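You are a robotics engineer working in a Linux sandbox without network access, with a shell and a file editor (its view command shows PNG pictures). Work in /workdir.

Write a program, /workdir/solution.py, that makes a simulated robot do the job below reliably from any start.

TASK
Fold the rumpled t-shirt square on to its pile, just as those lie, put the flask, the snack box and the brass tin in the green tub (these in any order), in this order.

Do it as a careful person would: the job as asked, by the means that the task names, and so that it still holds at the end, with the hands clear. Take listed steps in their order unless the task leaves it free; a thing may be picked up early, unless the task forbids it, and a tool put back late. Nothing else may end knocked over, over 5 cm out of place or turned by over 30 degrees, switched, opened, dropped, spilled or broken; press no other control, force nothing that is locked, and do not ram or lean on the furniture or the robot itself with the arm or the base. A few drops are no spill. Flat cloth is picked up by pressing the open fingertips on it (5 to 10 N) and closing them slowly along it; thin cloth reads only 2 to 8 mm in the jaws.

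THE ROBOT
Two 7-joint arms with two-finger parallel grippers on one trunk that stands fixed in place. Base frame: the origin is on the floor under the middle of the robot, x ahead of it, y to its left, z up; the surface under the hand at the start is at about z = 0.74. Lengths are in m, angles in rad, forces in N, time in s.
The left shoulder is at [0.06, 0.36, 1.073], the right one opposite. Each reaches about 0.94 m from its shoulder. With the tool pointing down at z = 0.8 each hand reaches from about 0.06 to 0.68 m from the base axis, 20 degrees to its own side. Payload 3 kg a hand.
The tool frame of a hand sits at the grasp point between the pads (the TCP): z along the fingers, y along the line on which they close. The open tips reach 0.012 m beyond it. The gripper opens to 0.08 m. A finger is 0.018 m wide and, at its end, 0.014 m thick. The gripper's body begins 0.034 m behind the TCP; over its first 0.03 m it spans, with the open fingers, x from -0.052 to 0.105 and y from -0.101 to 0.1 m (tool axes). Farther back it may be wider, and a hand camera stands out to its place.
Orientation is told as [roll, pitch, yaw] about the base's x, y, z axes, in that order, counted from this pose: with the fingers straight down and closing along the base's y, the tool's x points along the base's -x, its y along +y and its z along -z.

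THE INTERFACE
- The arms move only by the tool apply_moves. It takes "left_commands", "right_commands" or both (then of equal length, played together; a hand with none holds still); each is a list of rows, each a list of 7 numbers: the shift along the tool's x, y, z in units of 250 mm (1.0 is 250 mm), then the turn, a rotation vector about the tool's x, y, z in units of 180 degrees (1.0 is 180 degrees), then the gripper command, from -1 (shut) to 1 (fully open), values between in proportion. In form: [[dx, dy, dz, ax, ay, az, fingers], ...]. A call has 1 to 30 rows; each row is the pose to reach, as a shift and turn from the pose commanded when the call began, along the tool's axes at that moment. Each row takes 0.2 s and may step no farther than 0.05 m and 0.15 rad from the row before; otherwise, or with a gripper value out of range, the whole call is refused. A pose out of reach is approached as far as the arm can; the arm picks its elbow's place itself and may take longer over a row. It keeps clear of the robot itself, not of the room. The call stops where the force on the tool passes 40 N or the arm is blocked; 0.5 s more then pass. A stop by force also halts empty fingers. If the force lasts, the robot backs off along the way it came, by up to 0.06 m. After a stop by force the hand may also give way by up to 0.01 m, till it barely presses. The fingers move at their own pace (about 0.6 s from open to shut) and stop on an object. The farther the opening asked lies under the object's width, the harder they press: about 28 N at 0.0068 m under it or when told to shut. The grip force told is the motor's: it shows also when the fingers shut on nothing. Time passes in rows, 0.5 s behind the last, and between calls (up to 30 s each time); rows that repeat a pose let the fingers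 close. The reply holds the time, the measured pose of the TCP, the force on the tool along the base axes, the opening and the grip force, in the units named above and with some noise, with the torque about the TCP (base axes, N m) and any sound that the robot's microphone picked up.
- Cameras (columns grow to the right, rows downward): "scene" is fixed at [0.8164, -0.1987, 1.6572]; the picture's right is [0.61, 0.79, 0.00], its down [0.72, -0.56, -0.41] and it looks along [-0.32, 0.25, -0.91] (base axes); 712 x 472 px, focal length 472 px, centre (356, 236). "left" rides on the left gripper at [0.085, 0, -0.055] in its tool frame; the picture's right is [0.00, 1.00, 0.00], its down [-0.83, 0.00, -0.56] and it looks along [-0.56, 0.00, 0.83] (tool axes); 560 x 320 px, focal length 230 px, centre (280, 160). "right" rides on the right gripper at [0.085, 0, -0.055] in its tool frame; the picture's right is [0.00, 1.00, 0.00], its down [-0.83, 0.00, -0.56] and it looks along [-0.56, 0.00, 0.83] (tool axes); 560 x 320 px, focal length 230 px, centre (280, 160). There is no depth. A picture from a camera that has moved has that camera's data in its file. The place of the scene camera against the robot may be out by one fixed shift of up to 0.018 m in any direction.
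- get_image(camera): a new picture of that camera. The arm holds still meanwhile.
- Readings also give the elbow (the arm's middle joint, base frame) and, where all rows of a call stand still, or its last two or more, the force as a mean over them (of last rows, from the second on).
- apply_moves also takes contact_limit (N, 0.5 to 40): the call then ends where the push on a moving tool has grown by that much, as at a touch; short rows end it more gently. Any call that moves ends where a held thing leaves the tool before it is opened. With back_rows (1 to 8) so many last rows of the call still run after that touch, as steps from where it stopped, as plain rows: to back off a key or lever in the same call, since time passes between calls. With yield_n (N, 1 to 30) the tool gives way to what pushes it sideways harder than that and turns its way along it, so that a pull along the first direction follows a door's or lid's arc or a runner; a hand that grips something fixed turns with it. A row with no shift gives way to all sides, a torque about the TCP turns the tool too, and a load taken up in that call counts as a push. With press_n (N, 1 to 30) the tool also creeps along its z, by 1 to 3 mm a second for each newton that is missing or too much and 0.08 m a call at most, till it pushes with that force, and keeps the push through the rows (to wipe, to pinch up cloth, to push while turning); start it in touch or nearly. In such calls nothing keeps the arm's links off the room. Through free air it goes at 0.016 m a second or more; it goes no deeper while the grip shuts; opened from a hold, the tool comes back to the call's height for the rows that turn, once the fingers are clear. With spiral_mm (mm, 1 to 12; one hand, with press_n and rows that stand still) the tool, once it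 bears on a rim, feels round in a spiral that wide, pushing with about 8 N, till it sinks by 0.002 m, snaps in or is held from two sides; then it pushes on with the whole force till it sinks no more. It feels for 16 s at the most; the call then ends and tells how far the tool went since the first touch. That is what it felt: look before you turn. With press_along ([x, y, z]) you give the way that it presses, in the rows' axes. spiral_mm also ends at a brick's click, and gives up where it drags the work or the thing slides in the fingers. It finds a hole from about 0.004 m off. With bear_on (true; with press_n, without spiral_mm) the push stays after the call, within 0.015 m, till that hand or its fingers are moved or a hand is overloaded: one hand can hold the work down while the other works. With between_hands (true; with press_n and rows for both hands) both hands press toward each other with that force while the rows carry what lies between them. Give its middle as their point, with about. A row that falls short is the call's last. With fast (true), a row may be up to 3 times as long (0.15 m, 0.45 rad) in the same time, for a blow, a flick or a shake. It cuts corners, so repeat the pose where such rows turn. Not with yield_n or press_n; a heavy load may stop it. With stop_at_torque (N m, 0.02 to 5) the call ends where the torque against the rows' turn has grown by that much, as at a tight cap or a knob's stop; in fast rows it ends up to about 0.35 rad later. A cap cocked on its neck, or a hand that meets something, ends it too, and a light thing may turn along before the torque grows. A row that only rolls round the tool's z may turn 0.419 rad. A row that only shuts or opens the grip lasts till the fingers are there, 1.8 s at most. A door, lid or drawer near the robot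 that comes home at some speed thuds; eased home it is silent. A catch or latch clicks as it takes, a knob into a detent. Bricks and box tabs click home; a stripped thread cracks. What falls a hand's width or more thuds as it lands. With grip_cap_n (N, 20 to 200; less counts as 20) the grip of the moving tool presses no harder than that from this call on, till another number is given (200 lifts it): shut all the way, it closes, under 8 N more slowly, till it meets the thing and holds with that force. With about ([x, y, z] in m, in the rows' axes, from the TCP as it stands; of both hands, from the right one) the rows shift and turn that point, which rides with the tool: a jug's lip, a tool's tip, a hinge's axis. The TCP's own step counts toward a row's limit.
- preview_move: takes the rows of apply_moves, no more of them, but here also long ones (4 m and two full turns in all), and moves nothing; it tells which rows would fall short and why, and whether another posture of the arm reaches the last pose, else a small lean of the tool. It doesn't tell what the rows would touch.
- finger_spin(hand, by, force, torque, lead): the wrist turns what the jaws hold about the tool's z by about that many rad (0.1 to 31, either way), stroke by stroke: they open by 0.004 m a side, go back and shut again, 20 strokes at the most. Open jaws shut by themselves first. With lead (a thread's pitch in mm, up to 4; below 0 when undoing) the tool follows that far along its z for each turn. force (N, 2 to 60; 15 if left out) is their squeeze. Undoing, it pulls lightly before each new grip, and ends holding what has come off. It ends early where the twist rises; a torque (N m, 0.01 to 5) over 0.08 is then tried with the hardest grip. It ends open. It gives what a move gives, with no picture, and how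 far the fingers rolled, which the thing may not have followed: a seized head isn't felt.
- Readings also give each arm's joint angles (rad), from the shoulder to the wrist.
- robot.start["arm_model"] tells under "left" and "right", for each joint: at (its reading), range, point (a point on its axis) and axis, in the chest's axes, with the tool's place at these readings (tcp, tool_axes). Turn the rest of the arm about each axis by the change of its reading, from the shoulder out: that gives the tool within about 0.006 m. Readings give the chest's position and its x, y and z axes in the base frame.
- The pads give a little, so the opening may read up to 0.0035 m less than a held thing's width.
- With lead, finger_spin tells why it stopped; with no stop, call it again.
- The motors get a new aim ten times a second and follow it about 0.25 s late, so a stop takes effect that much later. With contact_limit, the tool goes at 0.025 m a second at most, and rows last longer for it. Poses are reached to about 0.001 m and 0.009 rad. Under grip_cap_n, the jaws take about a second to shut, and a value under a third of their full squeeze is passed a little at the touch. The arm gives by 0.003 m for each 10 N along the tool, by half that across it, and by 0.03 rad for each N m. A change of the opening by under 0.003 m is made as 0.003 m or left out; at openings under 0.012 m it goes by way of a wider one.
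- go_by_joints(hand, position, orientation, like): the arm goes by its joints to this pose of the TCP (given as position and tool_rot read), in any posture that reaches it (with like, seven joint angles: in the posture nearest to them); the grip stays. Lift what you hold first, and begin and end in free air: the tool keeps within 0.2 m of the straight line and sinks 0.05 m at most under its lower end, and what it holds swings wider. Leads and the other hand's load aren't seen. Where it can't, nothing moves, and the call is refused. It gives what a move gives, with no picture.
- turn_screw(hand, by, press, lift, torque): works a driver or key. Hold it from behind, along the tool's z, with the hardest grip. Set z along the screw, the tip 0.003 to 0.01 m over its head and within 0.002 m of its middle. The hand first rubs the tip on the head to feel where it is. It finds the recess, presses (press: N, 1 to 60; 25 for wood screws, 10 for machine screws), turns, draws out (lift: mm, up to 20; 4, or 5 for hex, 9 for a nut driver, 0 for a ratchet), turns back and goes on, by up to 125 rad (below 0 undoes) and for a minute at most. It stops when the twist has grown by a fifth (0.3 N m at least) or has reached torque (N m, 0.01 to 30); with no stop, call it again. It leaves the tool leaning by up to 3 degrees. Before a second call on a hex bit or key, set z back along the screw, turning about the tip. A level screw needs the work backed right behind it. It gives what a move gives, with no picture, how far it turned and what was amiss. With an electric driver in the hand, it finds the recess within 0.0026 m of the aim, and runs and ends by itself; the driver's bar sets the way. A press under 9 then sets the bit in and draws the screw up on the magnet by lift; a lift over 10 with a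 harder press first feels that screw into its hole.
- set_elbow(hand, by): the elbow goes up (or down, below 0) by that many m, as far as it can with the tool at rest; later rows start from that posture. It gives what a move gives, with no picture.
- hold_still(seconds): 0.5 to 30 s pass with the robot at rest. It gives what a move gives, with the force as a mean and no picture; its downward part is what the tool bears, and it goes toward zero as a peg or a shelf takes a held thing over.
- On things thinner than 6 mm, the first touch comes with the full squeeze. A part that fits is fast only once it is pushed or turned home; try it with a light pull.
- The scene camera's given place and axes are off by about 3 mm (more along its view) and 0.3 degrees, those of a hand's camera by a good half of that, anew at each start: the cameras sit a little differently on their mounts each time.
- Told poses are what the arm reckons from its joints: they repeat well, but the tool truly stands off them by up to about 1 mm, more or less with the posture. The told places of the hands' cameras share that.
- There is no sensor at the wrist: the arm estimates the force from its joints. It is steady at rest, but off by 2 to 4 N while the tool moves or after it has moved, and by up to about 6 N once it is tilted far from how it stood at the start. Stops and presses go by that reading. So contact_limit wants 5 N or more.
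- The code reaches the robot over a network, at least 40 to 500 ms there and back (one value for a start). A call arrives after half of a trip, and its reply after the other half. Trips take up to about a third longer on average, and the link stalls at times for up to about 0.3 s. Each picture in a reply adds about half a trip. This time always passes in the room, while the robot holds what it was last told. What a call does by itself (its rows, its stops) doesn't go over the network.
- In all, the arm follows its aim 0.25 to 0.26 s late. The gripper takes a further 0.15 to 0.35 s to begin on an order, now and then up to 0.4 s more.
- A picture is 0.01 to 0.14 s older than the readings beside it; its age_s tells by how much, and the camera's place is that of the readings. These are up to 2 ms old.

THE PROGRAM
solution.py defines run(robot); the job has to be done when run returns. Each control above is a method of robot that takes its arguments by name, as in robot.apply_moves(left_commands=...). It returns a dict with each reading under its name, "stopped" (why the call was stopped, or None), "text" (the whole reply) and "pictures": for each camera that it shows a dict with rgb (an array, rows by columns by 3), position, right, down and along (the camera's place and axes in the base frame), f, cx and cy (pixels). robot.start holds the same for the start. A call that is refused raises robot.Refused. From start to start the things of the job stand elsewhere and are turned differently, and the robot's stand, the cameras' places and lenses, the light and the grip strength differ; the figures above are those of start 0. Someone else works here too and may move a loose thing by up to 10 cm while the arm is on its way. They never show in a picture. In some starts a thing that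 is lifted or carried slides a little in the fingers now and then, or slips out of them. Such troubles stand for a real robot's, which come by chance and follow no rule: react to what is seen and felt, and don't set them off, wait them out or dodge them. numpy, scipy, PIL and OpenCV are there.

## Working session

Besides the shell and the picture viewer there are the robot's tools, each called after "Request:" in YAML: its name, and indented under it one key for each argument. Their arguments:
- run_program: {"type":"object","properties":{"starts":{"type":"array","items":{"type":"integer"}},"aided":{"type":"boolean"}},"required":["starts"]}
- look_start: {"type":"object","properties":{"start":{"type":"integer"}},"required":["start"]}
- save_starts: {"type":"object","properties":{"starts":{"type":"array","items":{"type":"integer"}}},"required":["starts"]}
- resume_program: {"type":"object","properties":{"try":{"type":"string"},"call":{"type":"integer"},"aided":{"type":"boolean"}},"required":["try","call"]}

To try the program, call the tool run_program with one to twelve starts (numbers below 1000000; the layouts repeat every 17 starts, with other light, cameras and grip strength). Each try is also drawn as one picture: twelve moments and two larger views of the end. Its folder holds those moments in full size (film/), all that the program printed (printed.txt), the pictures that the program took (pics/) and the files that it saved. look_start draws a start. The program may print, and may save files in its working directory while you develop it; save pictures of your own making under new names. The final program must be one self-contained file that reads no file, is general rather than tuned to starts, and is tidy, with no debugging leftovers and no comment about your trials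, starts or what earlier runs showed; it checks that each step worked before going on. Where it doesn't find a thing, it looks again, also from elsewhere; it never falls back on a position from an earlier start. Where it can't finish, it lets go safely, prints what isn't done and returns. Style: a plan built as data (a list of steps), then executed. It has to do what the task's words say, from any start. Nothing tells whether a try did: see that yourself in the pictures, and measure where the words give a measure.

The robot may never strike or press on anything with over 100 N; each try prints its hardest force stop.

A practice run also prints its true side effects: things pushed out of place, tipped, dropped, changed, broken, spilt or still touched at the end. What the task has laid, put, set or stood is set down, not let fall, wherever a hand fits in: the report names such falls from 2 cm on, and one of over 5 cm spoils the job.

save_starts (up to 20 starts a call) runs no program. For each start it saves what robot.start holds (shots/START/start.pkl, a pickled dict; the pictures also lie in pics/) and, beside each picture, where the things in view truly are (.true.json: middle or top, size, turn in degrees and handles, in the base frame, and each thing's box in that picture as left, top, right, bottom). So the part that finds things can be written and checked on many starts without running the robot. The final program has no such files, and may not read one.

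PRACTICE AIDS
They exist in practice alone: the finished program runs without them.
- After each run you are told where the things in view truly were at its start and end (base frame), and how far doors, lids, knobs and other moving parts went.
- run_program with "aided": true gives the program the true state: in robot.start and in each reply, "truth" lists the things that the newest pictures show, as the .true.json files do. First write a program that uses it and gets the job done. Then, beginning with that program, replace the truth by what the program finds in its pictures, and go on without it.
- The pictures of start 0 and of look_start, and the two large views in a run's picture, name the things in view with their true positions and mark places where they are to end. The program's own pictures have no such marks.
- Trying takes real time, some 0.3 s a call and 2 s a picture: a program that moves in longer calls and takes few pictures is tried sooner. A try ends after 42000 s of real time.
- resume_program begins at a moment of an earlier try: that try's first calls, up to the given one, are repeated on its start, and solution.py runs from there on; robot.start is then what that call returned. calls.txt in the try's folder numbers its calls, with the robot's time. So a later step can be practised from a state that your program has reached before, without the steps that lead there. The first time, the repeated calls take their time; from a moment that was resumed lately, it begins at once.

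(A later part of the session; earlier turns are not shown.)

```bash
cd /workdir && ls -la . src dev runs
```

```text
.:
total 128
drwxr-xr-x 10 agent agent  4096 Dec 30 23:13 .
drwxr-xr-x 22 root  root   4096 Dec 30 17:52 ..
drwxr-xr-x  2 agent agent  4096 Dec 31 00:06 __pycache__
-rwxr-xr-x  1 agent agent   288 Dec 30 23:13 build.sh
drwxr-xr-x  2 agent agent  4096 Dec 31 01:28 dev
drwxr-xr-x  2 agent agent  4096 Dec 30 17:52 pics
drwxr-xr-x 46 agent agent  4096 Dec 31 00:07 runs
drwxr-xr-x 19 agent agent  4096 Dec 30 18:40 shots
-rw-r--r--  1 agent agent 75635 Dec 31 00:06 solution.py
drwxr-xr-x  2 agent agent  4096 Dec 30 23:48 src
drwxr-xr-x  3 agent agent  4096 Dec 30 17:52 start0
drwxr-xr-x  2 agent agent  4096 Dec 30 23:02 view

dev:
total 172
drwxr-xr-x  2 agent agent  4096 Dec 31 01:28 .
drwxr-xr-x 10 agent agent  4096 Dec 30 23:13 ..
-rwxr-xr-x  1 agent agent   299 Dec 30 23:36 both.sh
-rw-r--r--  1 agent agent   612 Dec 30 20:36 cat.py
-rw-r--r--  1 agent agent   532 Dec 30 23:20 data.py
-rw-r--r--  1 agent agent  1664 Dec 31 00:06 e_full.py
-rw-r--r--  1 agent agent   179 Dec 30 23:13 e_survey.py
-rw-r--r--  1 agent agent   218 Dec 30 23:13 fake.py
-rw-r--r--  1 agent agent  1017 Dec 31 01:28 fits.py
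-rw-r--r--  1 agent agent  1257 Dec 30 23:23 fitview.py
-rw-r--r--  1 agent agent  2905 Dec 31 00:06 hook.py
-rw-r--r--  1 agent agent  1809 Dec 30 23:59 k_cloth.py
-rw-r--r--  1 agent agent  1644 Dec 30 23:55 k_cloth_v.py
-rw-r--r--  1 agent agent   825 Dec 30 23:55 k_things.py
-rw-r--r--  1 agent agent  6468 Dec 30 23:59 kin.py
-rw-r--r--  1 agent agent   323 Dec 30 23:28 lay.py
-rw-r--r--  1 agent agent  1485 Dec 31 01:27 looks.py
-rwxr-xr-x  1 agent agent   160 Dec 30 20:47 mk.sh
-rw-r--r--  1 agent agent  1460 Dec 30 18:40 ortho.py
-rw-r--r--  1 agent agent  1127 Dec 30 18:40 sheet.py
-rw-r--r--  1 agent agent 71066 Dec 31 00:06 sol.py
-rw-r--r--  1 agent agent  1109 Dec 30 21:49 top.py
-rw-r--r--  1 agent agent   844 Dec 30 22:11 tr.py
-rw-r--r--  1 agent agent  7365 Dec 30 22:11 xlib.py

runs:
total 184
drwxr-xr-x 46 agent agent 4096 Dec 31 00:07 .
drwxr-xr-x 10 agent agent 4096 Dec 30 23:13 ..
drwxr-xr-x  4 agent agent 4096 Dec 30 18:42 002_start1
drwxr-xr-x  4 agent agent 4096 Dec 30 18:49 003_start1
drwxr-xr-x  4 agent agent 4096 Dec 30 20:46 004_start0
drwxr-xr-x  4 agent agent 4096 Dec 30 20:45 004_start5
drwxr-xr-x  4 agent agent 4096 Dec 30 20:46 004_start6
drwxr-xr-x  4 agent agent 4096 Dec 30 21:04 005_start22
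drwxr-xr-x  4 agent agent 4096 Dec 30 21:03 005_start39
drwxr-xr-x  4 agent agent 4096 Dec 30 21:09 005_start5
drwxr-xr-x  4 agent agent 4096 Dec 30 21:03 005_start56
drwxr-xr-x  4 agent agent 4096 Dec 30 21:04 005_start73
drwxr-xr-x  4 agent agent 4096 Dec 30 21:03 005_start90
drwxr-xr-x  4 agent agent 4096 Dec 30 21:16 006_start22
drwxr-xr-x  4 agent agent 4096 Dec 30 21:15 006_start39
drwxr-xr-x  4 agent agent 4096 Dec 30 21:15 006_start5
drwxr-xr-x  4 agent agent 4096 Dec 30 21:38 007_start22
drwxr-xr-x  4 agent agent 4096 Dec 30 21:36 007_start39
drwxr-xr-x  4 agent agent 4096 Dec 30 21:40 007_start5
drwxr-xr-x  4 agent agent 4096 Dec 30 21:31 007_start56
drwxr-xr-x  4 agent agent 4096 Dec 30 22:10 008_start56
drwxr-xr-x  4 agent agent 4096 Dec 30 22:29 009_start56
drwxr-xr-x  4 agent agent 4096 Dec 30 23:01 010_start56
drwxr-xr-x  4 agent agent 4096 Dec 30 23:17 011_start0
drwxr-xr-x  4 agent agent 4096 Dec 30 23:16 011_start1
drwxr-xr-x  4 agent agent 4096 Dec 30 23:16 011_start2
drwxr-xr-x  4 agent agent 4096 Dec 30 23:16 011_start3
drwxr-xr-x  4 agent agent 4096 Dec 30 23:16 011_start4
drwxr-xr-x  4 agent agent 4096 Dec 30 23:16 011_start5
drwxr-xr-x  4 agent agent 4096 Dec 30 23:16 011_start6
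drwxr-xr-x  4 agent agent 4096 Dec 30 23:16 011_start7
drwxr-xr-x  4 agent agent 4096 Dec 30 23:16 011_start8
drwxr-xr-x  4 agent agent 4096 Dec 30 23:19 012_start10
drwxr-xr-x  4 agent agent 4096 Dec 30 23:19 012_start11
drwxr-xr-x  4 agent agent 4096 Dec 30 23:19 012_start12
drwxr-xr-x  4 agent agent 4096 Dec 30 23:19 012_start13
drwxr-xr-x  4 agent agent 4096 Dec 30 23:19 012_start14
drwxr-xr-x  4 agent agent 4096 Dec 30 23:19 012_start15
drwxr-xr-x  4 agent agent 4096 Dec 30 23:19 012_start16
drwxr-xr-x  4 agent agent 4096 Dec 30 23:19 012_start9
drwxr-xr-x  4 agent agent 4096 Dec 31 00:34 013_start1
drwxr-xr-x  4 agent agent 4096 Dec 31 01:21 013_start12
drwxr-xr-x  4 agent agent 4096 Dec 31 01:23 013_start22
drwxr-xr-x  4 agent agent 4096 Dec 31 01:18 013_start3
drwxr-xr-x  4 agent agent 4096 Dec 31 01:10 013_start5
drwxr-xr-x  4 agent agent 4096 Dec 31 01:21 013_start9

src:
total 88
drwxr-xr-x  2 agent agent  4096 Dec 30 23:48 .
drwxr-xr-x 10 agent agent  4096 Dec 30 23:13 ..
-rw-r--r--  1 agent agent 20557 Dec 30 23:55 1_arms.py
-rw-r--r--  1 agent agent  6982 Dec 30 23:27 2_sight.py
-rw-r--r--  1 agent agent 10462 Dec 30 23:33 3_shirt.py
-rw-r--r--  1 agent agent 17043 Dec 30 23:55 4_things.py
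-rw-r--r--  1 agent agent 16022 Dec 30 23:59 5_cloth.py
```

```bash
cd /workdir && cat src/1_arms.py
```

```text
"""Fold a rumpled t-shirt on to its pile, then put a flask, a snack box and a tin in a tub."""
import itertools
from collections import namedtuple

import cv2
import numpy as np
from scipy import ndimage
from scipy.spatial.transform import Rotation

TABLE = 0.74
HANDS = ("left", "right")
SIDE = {"left": 1, "right": -1}
QUARTER = np.pi / 2
WIDE_OPEN = 0.08


class Trouble(Exception):
    """A step did not work out."""


def unit(angle):
    return np.array([np.cos(angle), np.sin(angle)])


def bearing(vector):
    return np.arctan2(vector[1], vector[0])


def wrap(angle, period=2 * np.pi):
    return (angle + period / 2) % period - period / 2


def length(vectors):
    return np.linalg.norm(vectors, axis=-1)


def spun(vectors, angle):
    return np.asarray(vectors) @ np.array([unit(angle), unit(angle + QUARTER)])


class Box(namedtuple("Box", "centre heading sides")):
    """A rectangle on the table. Its first side runs along the heading."""

    def gap(self, xy):
        """Distance of points from the rectangle, below zero inside it."""
        over = np.abs(spun(xy - self.centre, -self.heading)) - np.asarray(self.sides) / 2
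        return length(np.maximum(over, 0)) + np.minimum(over.max(axis=-1), 0)

    def rim(self, margin=0.0):
        """The corners and the middles of the sides, in order."""
        ring = np.array([[1, 1], [0, 1], [-1, 1], [-1, 0], [-1, -1], [0, -1], [1, -1], [1, 0]])
        return self.centre + spun(ring * (np.asarray(self.sides) / 2 + margin), self.heading)


# ---------------------------------------------------------------------------------------------
# Poses and kinematics. A "way" is [x, y, z, yaw, tilt x, tilt y, opening]: the tool points down,
# is turned by yaw and is then tipped so that the fingers point along the tilt vector.
# ---------------------------------------------------------------------------------------------

FINGERS_DOWN = np.diag([-1.0, 1.0, -1.0])
CAMERA_ON_TOOL = np.array([0.085, 0.0, -0.055])
HAND_CORNERS = np.array([[x, y, -0.034] for x in (-0.035, 0.035) for y in (-0.101, 0.101)]
                        + [[-0.052, 0, -0.034], [0.105, 0.02, -0.034], [0.105, -0.02, -0.034]])
HAND_BALLS = np.array([[0, y, -0.074, 0.04] for y in (-0.068, -0.034, 0, 0.034, 0.068)]
                      + [[0, y, -0.003, 0.015] for y in (-0.042, 0.042)]
                      + [[0.085, 0, -0.055, 0.028], [0, 0, -0.125, 0.05], [0, 0, -0.18, 0.052],
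                         [0, 0, -0.24, 0.052]])
LINK_RADII = [0.075, 0.08, 0.07, 0.065, 0.07, 0.075]
BALL_RADII = np.r_[HAND_BALLS[:, 3], LINK_RADII]


def way(xy, z, yaw=0.0, tilt=(0.0, 0.0), opening=WIDE_OPEN):
    return np.array([xy[0], xy[1], z, yaw, tilt[0], tilt[1], opening], float)


def axes_of(ways):
    """The tool's axes, as the columns of a matrix, for each way."""
    flat = np.reshape(ways, (-1, 7))
    zero = np.zeros(len(flat))
    tilt = Rotation.from_rotvec(np.c_[flat[:, 5], -flat[:, 4], zero])
    yaw = Rotation.from_rotvec(np.c_[zero, zero, flat[:, 3]])
    return ((tilt * yaw).as_matrix() @ FINGERS_DOWN).reshape(np.shape(ways)[:-1] + (3, 3))


def way_of(position, axes, like):
    """The way of a measured pose, with the opening of `like` and the yaw nearest to its yaw."""
    fingers = axes[:, 2]
    tilt = fingers[:2] * np.arccos(np.clip(-fingers[2], -1, 1)) / max(length(fingers[:2]), 1e-9)
    level = Rotation.from_rotvec([-tilt[1], tilt[0], 0]).as_matrix() @ axes
    yaw = like[3] + wrap(bearing(-level[:2, 0]) - like[3])
    return way(position, position[2], yaw, tilt, like[6])


def tips_at(xy, height, yaw, tilt, opening):
    """Ways that have the fingertips over xy, their lowest corner that high over the table."""
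    poses = np.zeros(np.shape(height) + (7,))
    poses[..., :2], poses[..., 2], poses[..., 3], poses[..., 4:6] = xy, TABLE + height, yaw, tilt
    poses[..., 6] = opening
    axes = axes_of(poses)
    poses[..., :3] -= 0.012 * axes[..., 2]
    poses[..., 2] += np.abs(axes[..., 2, :2]) @ [0.009, opening / 2 + 0.014]
    return poses


def subdivided(paths, step, turn):
    """Paths of equally many ways, filled in alike so that no step is too long. First ways go."""
    filled = {hand: [] for hand in paths}
    for k in range(1, next(iter(paths.values())).shape[-2]):
        gaps = {hand: path[..., k, :] - path[..., k - 1, :] for hand, path in paths.items()}
        need = max(max(length(gap[..., :3]).max() / step, length(gap[..., 3:6]).max() / turn)
                   for gap in gaps.values())
        count = max(1, int(np.ceil(need - 1e-6)))
        for hand, path in paths.items():
            for i in range(count):
                point = path[..., k, :] - gaps[hand] * (count - 1 - i) / count
                point[..., 6] = path[..., k, 6]
                filled[hand].append(point)
    return {hand: np.stack(points, axis=-2) for hand, points in filled.items()}


class Arm:
    """Kinematics of one arm, for many postures at once."""

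    def __init__(self, model, chest):
        self.rest = np.array(model["at"])
        self.low, self.high = np.array(model["range"]).T
        self.points = np.array(model["point"]) + chest
        self.axes = np.array(model["axis"])
        self.tcp = np.array(model["tcp"]) + chest
        self.tool = np.array(model["tool_axes"]).T
        self.shoulder = self.points[0]

    def forward(self, joints):
        """Joint points, joint axes, TCP and tool axes."""
        count = len(joints)
        spins = Rotation.from_rotvec(((joints - self.rest)[..., None] * self.axes).reshape(-1, 3))
        spins = spins.as_matrix().reshape(count, 7, 3, 3)
        turn, shift = np.tile(np.eye(3), (count, 1, 1)), np.zeros((count, 3))
        points, axes = np.empty((2, count, 7, 3))
        for k in range(7):
            points[:, k] = turn @ self.points[k] + shift
            axes[:, k] = turn @ self.axes[k]
            turn = turn @ spins[:, k]
            shift = points[:, k] - turn @ self.points[k]
        return points, axes, turn @ self.tcp + shift, turn @ self.tool

    def follow(self, joints, ways, rounds=2):
        """The postures that the least joint motion leads to, and what they miss the ways by."""
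        goal = axes_of(ways)
        for done in range(rounds + 1):
            points, axes, tcp, tool = self.forward(joints)
            twist = Rotation.from_matrix(goal @ tool.transpose(0, 2, 1)).as_rotvec()
            error = np.c_[ways[:, :3] - tcp, 0.3 * twist]
            if done == rounds:
                return joints, length(error)
            columns = np.concatenate([np.cross(axes, tcp[:, None] - points), 0.3 * axes], axis=2)
            square = columns.transpose(0, 2, 1) @ columns + 2e-5 * np.eye(6)
            change = (columns @ np.linalg.solve(square, error[..., None]))[..., 0]
            change /= np.maximum(1, np.abs(change).max(axis=1, keepdims=True) / 0.5)
            joints = np.clip(joints + change, self.low, self.high)

    def posture(self, ways, swivel):
        """Postures at the ways with the elbow up, and swung aside by `swivel`."""
        azimuth = np.arctan2(ways[:, 1] - self.shoulder[1], ways[:, 0] - self.shoulder[0])
        sense = np.sign(self.axes[0, 2])
        joints = np.tile([0.0, 0.15, 0.0, 2.05, 0.0, 0.95, 0.0], (len(ways), 1))
        joints[:, 0], joints[:, 2] = sense * azimuth - swivel, swivel
        joints[:, 6] = np.clip(sense * (azimuth - ways[:, 3]), self.low[6], self.high[6])
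        return self.follow(joints, ways, rounds=8)[0]

    def balls(self, joints):
        """Centres of the balls that stand for the arm, and the hand's lowest corners."""
        points, _, tcp, tool = self.forward(joints)
        shoulder, elbow, wrist = points[:, 0], points[:, 3], points[:, 5]
        links = [(shoulder + elbow) / 2] + [elbow + (wrist - elbow) * k / 4 for k in range(5)]
        hand = tcp[:, None] + HAND_BALLS[:, :3] @ tool.transpose(0, 2, 1)
        corners = tcp[:, None] + HAND_CORNERS @ tool.transpose(0, 2, 1)
        return np.concatenate([hand, np.stack(links, axis=1)], axis=1), corners

    def rehearse(self, joints, paths, obstacles, wall):
        """For each path: a cost of strain and of nearness to the room, and the balls' track."""
        strain, track = np.zeros(len(joints)), []
        for k in range(paths.shape[1]):
            before = joints
            joints, miss = self.follow(joints, paths[:, k])
            balls, corners = self.balls(joints)
            margin = np.minimum(joints - self.low, self.high - joints).min(axis=1)
            room = np.min([corners[..., 2].min(axis=1) - TABLE,
                           (balls[:, 8:, 2] - BALL_RADII[8:]).min(axis=1) - TABLE,
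                           wall - (balls[..., 0] + BALL_RADII).max(axis=1)], axis=0)
            for box, top in obstacles:
                for points, radii in ((balls, BALL_RADII), (corners, 0.0)):
                    aside = np.maximum(box.gap(points[..., :2]), 0)
                    gap = np.hypot(aside, np.maximum(points[..., 2] - top, 0)) - radii
                    room = np.minimum(room, gap.min(axis=1))
            strain = np.maximum(strain, np.maximum(0, miss - 0.001) / 0.0005
                                + np.maximum(0, 0.25 - margin) / 0.03
                                + np.maximum(0, 0.95 - joints[:, 3]) / 0.05
                                + np.maximum(0, np.abs(joints - before).max(axis=1) - 0.45) / 0.1
                                + np.maximum(0, 0.008 - room) / 0.0008)
            track.append(balls)
        return strain, np.stack(track, axis=1)

    def reach_tilt(self, ways):
        """The tilt to add, away from the shoulder or toward it, that keeps the wrist in range."""
        flat = ways.reshape(-1, 7)
        out = flat[:, :2] - self.shoulder[:2]
        span = length(out)[:, None]
        out = out / span
        extra = np.linspace(-0.6, 1.2, 91)
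        lean = (flat[:, 4:6] * out).sum(axis=1)[:, None] + extra
        ahead = span - 0.207 * np.sin(lean) - 0.088 * np.cos(lean)
        above = flat[:, 2:3] - self.shoulder[2] + 0.207 * np.cos(lean) - 0.088 * np.sin(lean)
        excess = np.maximum(0, np.hypot(ahead, above) - 0.685) + np.maximum(0, 0.27 - ahead)
        best = extra[np.argmin(100 * excess + np.abs(extra), axis=1)]
        return (best[:, None] * out).reshape(ways.shape[:-1] + (2,))


# ---------------------------------------------------------------------------------------------
# The robot: moves that are rehearsed on the model first, and pictures.
# ---------------------------------------------------------------------------------------------

HOME = {"left": np.array([0.50, 0.34, 1.03]), "right": np.array([0.50, -0.34, 1.03])}
SWIVELS = (0.0, -0.7, 0.7)
SWINGS = (0.0, 0.75)
TOO_COSTLY = 10.0
VIEWING_RINGS = ((0.25, 0.95), (0.33, 0.8), (0.41, 0.69), (0.48, 0.58))

Option = namedtuple("Option", "legs cost")
# postures: a working arm's joints at its home; for an idle arm, how far it is swung out
Choice = namedtuple("Choice", "legs postures cost")


def usable_yaws(hand, yaw, period):
    """The yaws, alike but for whole periods, that the hand's wrist can take at its home."""
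    yaws = yaw + period * np.arange(-24, 25)
    return yaws[(-SIDE[hand] * yaws > -1.9) & (-SIDE[hand] * yaws < 3.65)]


class Rig:
    """Moves the hands along ways. Between jobs each hand waits at its home."""

    def __init__(self, robot):
        self.robot = robot
        self.reading = robot.start
        chest = np.array(robot.start["chest position"])
        self.arms = {hand: Arm(robot.start["arm_model"][hand], chest) for hand in HANDS}
        self.aim = {hand: way((0, 0), 0, opening=self.width(hand)) for hand in HANDS}
        self.swung = dict.fromkeys(HANDS, 0.0)
        self.obstacles = {}
        self.wall = np.inf
        for hand in HANDS:
            self.aim[hand] = self.measured(hand)

    def width(self, hand):
        return self.reading[hand + "_width"]

    def force(self, hand):
        return np.array(self.reading[hand + "_wrist_force"])

    def joints(self, hand):
        return np.array(self.reading[hand + "_joint angles"])

    def measured(self, hand):
        axes = Rotation.from_euler("xyz", self.reading[hand + "_tool_rot"]).as_matrix() @ FINGERS_DOWN
        return way_of(np.array(self.reading[hand + "_position"]), axes, self.aim[hand])

    def picture(self, camera):
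        return self.robot.get_image(camera=camera)["pictures"][camera]

    def move(self, paths, step=0.045, **options):
        """Play the hands' ways together. Tells whether the moves ran to their end."""
        paths = {hand: np.vstack([self.aim[hand], path]) for hand, path in paths.items()}
        rows = subdivided(paths, step, 0.135)
        for first in range(0, len(next(iter(rows.values()))), 30):
            parts = {hand: ways[first:first + 30] for hand, ways in rows.items()}
            commands = {hand + "_commands": self.commands(hand, ways) for hand, ways in parts.items()}
            self.reading = self.robot.apply_moves(**commands, **options)
            ended = bool(self.reading["stopped"])
            for hand, ways in parts.items():
                self.aim[hand] = ways[-1].copy()
                miss = self.measured(hand) - ways[-1]
                ended |= bool(length(miss[:3]) > 0.012 or length(miss[3:6]) > 0.1)
            if ended:
                for hand in parts:
                    self.aim[hand] = self.measured(hand)
                return False
        return True

    def commands(self, hand, ways):
        axes = axes_of(self.aim[hand])
        shifts = (ways[:, :3] - self.aim[hand][:3]) @ axes / 0.25
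        turns = Rotation.from_matrix(axes.T @ axes_of(ways)).as_rotvec() / np.pi
        return np.c_[shifts, turns, np.clip(ways[:, 6] / 0.04 - 1, -1, 1)].tolist()

    def changed(self, hand, shift=(0, 0, 0), opening=None):
        """The hand's present way, shifted or with another opening."""
        pose = self.aim[hand].copy()
        pose[:3] += shift
        pose[6] = pose[6] if opening is None else opening
        return pose

    def raised(self, hand, pose):
        """Ways that lead from a pose up and over to the hand's home."""
        up, home = pose.copy(), pose.copy()
        out = pose[..., :2] - self.arms[hand].shoulder[:2]
        up[..., :2] += out * np.maximum(0, 0.38 / length(out) - 1)[..., None]
        up[..., 2] = np.maximum(pose[..., 2], HOME[hand][2] - 0.06)
        up[..., 4:6] += self.arms[hand].reach_tilt(up)
        home[..., :3], home[..., 4:6] = HOME[hand], 0
        return np.stack([up, home], axis=-2)

    def waiting(self, hand, swing=0.0):
        """The hand's way at its home, or swung outward from there about the shoulder."""
        shoulder, swing = self.arms[hand].shoulder[:2], swing * SIDE[hand]
        return way(shoulder + spun(HOME[hand][:2] - shoulder, swing), HOME[hand][2],
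                   self.aim[hand][3] + swing - self.swung[hand] * SIDE[hand], opening=self.aim[hand][6])

    def swing_out(self, hand, swing):
        if swing != self.swung[hand]:
            self.move({hand: [self.waiting(hand, part) for part in np.linspace(self.swung[hand], swing, 4)[1:]]})
            self.swung[hand] = swing

    def go_home(self):
        away = [hand for hand in HANDS
                if not self.swung[hand] and length(self.aim[hand][:3] - HOME[hand]) > 0.01]
        if away and not self.move({hand: self.raised(hand, self.aim[hand]) for hand in away}):
            for hand in away:
                self.move({hand: self.raised(hand, self.aim[hand])})

    def ranked(self, hand, options, ways, obstacles):
        """The hand's best options, each as cost, legs, first posture and the track of its balls."""
        arm = self.arms[hand]
        index, swivel = (grid.ravel() for grid in np.meshgrid(np.arange(len(options)), SWIVELS))
        joints = arm.posture(ways[index, 0], swivel)
        cost, track = arm.rehearse(joints, ways[index, 1:], obstacles, self.wall)
        cost += np.array([option.cost for option in options])[index] + 0.3 * np.abs(swivel)
        return [(cost[k], options[index[k]].legs, joints[k], track[k]) for k in np.argsort(cost)[:60]]

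    def choose(self, options, ignore=()):
        """Of each hand's options, the legs and first posture that strain least and keep clear."""
        obstacles = [shape for name, shape in self.obstacles.items() if name not in ignore]
        paths = {}
        for hand, listed in options.items():
            ways = np.array([np.vstack(option.legs) for option in listed])
            way_in = self.raised(hand, ways[:, 0])[:, [1, 1, 0]]
            paths[hand] = np.concatenate([way_in, ways, self.raised(hand, ways[:, -1])], axis=1)
        ranks = {hand: self.ranked(hand, options[hand], ways, obstacles)
                 for hand, ways in subdivided(paths, 0.06, 0.3).items()}
        for hand in set(HANDS) - set(options):
            arm = self.arms[hand]
            ranks[hand] = [(0.3 * abs(swing - self.swung[hand]), None, swing,
                            arm.balls(arm.posture(self.waiting(hand, swing)[None], 0))[0]) for swing in SWINGS]
        least, best = np.inf, None
        for left, right in itertools.product(ranks["left"], ranks["right"]):
            if left[0] + right[0] < least:
                gaps = length(left[3][:, :, None] - right[3][:, None]) - BALL_RADII - BALL_RADII[:, None]
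                cost = left[0] + right[0] + max(0, 0.04 - gaps.min()) / 0.004
                if cost < least:
                    least, best = cost, dict(zip(HANDS, (left, right)))
        return Choice({hand: best[hand][1] for hand in options}, {hand: best[hand][2] for hand in HANDS}, least)

    def begin(self, choice):
        """Take up the chosen postures at home, and go to the first way of the first leg."""
        if choice.cost > TOO_COSTLY:
            raise Trouble("no safe way for the arms")
        self.go_home()
        paths = {}
        for hand in HANDS:
            self.swing_out(hand, 0.0 if hand in choice.legs else choice.postures[hand])
        for hand, legs in choice.legs.items():
            up, home = self.raised(hand, legs[0][0])
            self.take_posture(hand, home, choice.postures[hand])
            paths[hand] = [up, legs[0][0]]
        if not self.move(paths):
            raise Trouble("an arm was stopped on its way")

    def take_posture(self, hand, home, joints):
        if np.abs(joints - self.joints(hand))[:6].max() < 0.15:
            self.move({hand: [np.r_[home[:6], self.aim[hand][6]]]})
            return
        try:
            self.reading = self.robot.go_by_joints(hand=hand, position=home[:3].tolist(),
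                                                   orientation=[0.0, 0.0, float(wrap(home[3]))],
                                                   like=joints.tolist())
        except self.robot.Refused as refusal:
            raise Trouble(f"the {hand} arm could not take up its posture") from refusal
        self.aim[hand] = np.r_[home[:6], self.aim[hand][6]]
        if length(self.measured(hand)[:3] - home[:3]) > 0.012:
            self.aim[hand] = self.measured(hand)
            raise Trouble(f"the {hand} arm was stopped on its way")

    def play(self, choice, leg, **options):
        return self.move({hand: legs[leg] for hand, legs in choice.legs.items()}, **options)

    def look_down(self, spots, height, hands=HANDS, period=np.pi):
        """Pictures of the spots from above, by the hand that gets there best."""
        choices = []
        for hand in hands:
            out = np.array(spots) - self.arms[hand].shoulder[:2]
            span = length(out)[:, None]
            options = []
            for yaw, ring in itertools.product(usable_yaws(hand, 0.0, period), VIEWING_RINGS):
                aside = out / span * (span - np.clip(span, *ring))
                ways = np.array([way(xy - shift, TABLE + height, yaw, shift / height - 0.43 * unit(yaw))
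                                 for xy, shift in zip(spots, aside)])
                ways[:, :3] -= axes_of(ways) @ CAMERA_ON_TOOL
                options.append(Option([pose[None] for pose in ways],
                                      abs(yaw - self.aim[hand][3]) / 4 + 6 * length(aside).max() / height))
            choices.append(self.choose({hand: options}))
        choice = min(choices, key=lambda option: option.cost)
        hand, = choice.legs
        self.begin(choice)
        pictures = [self.picture(hand)]
        for leg in range(1, len(spots)):
            self.play(choice, leg)
            pictures.append(self.picture(hand))
        return pictures
```

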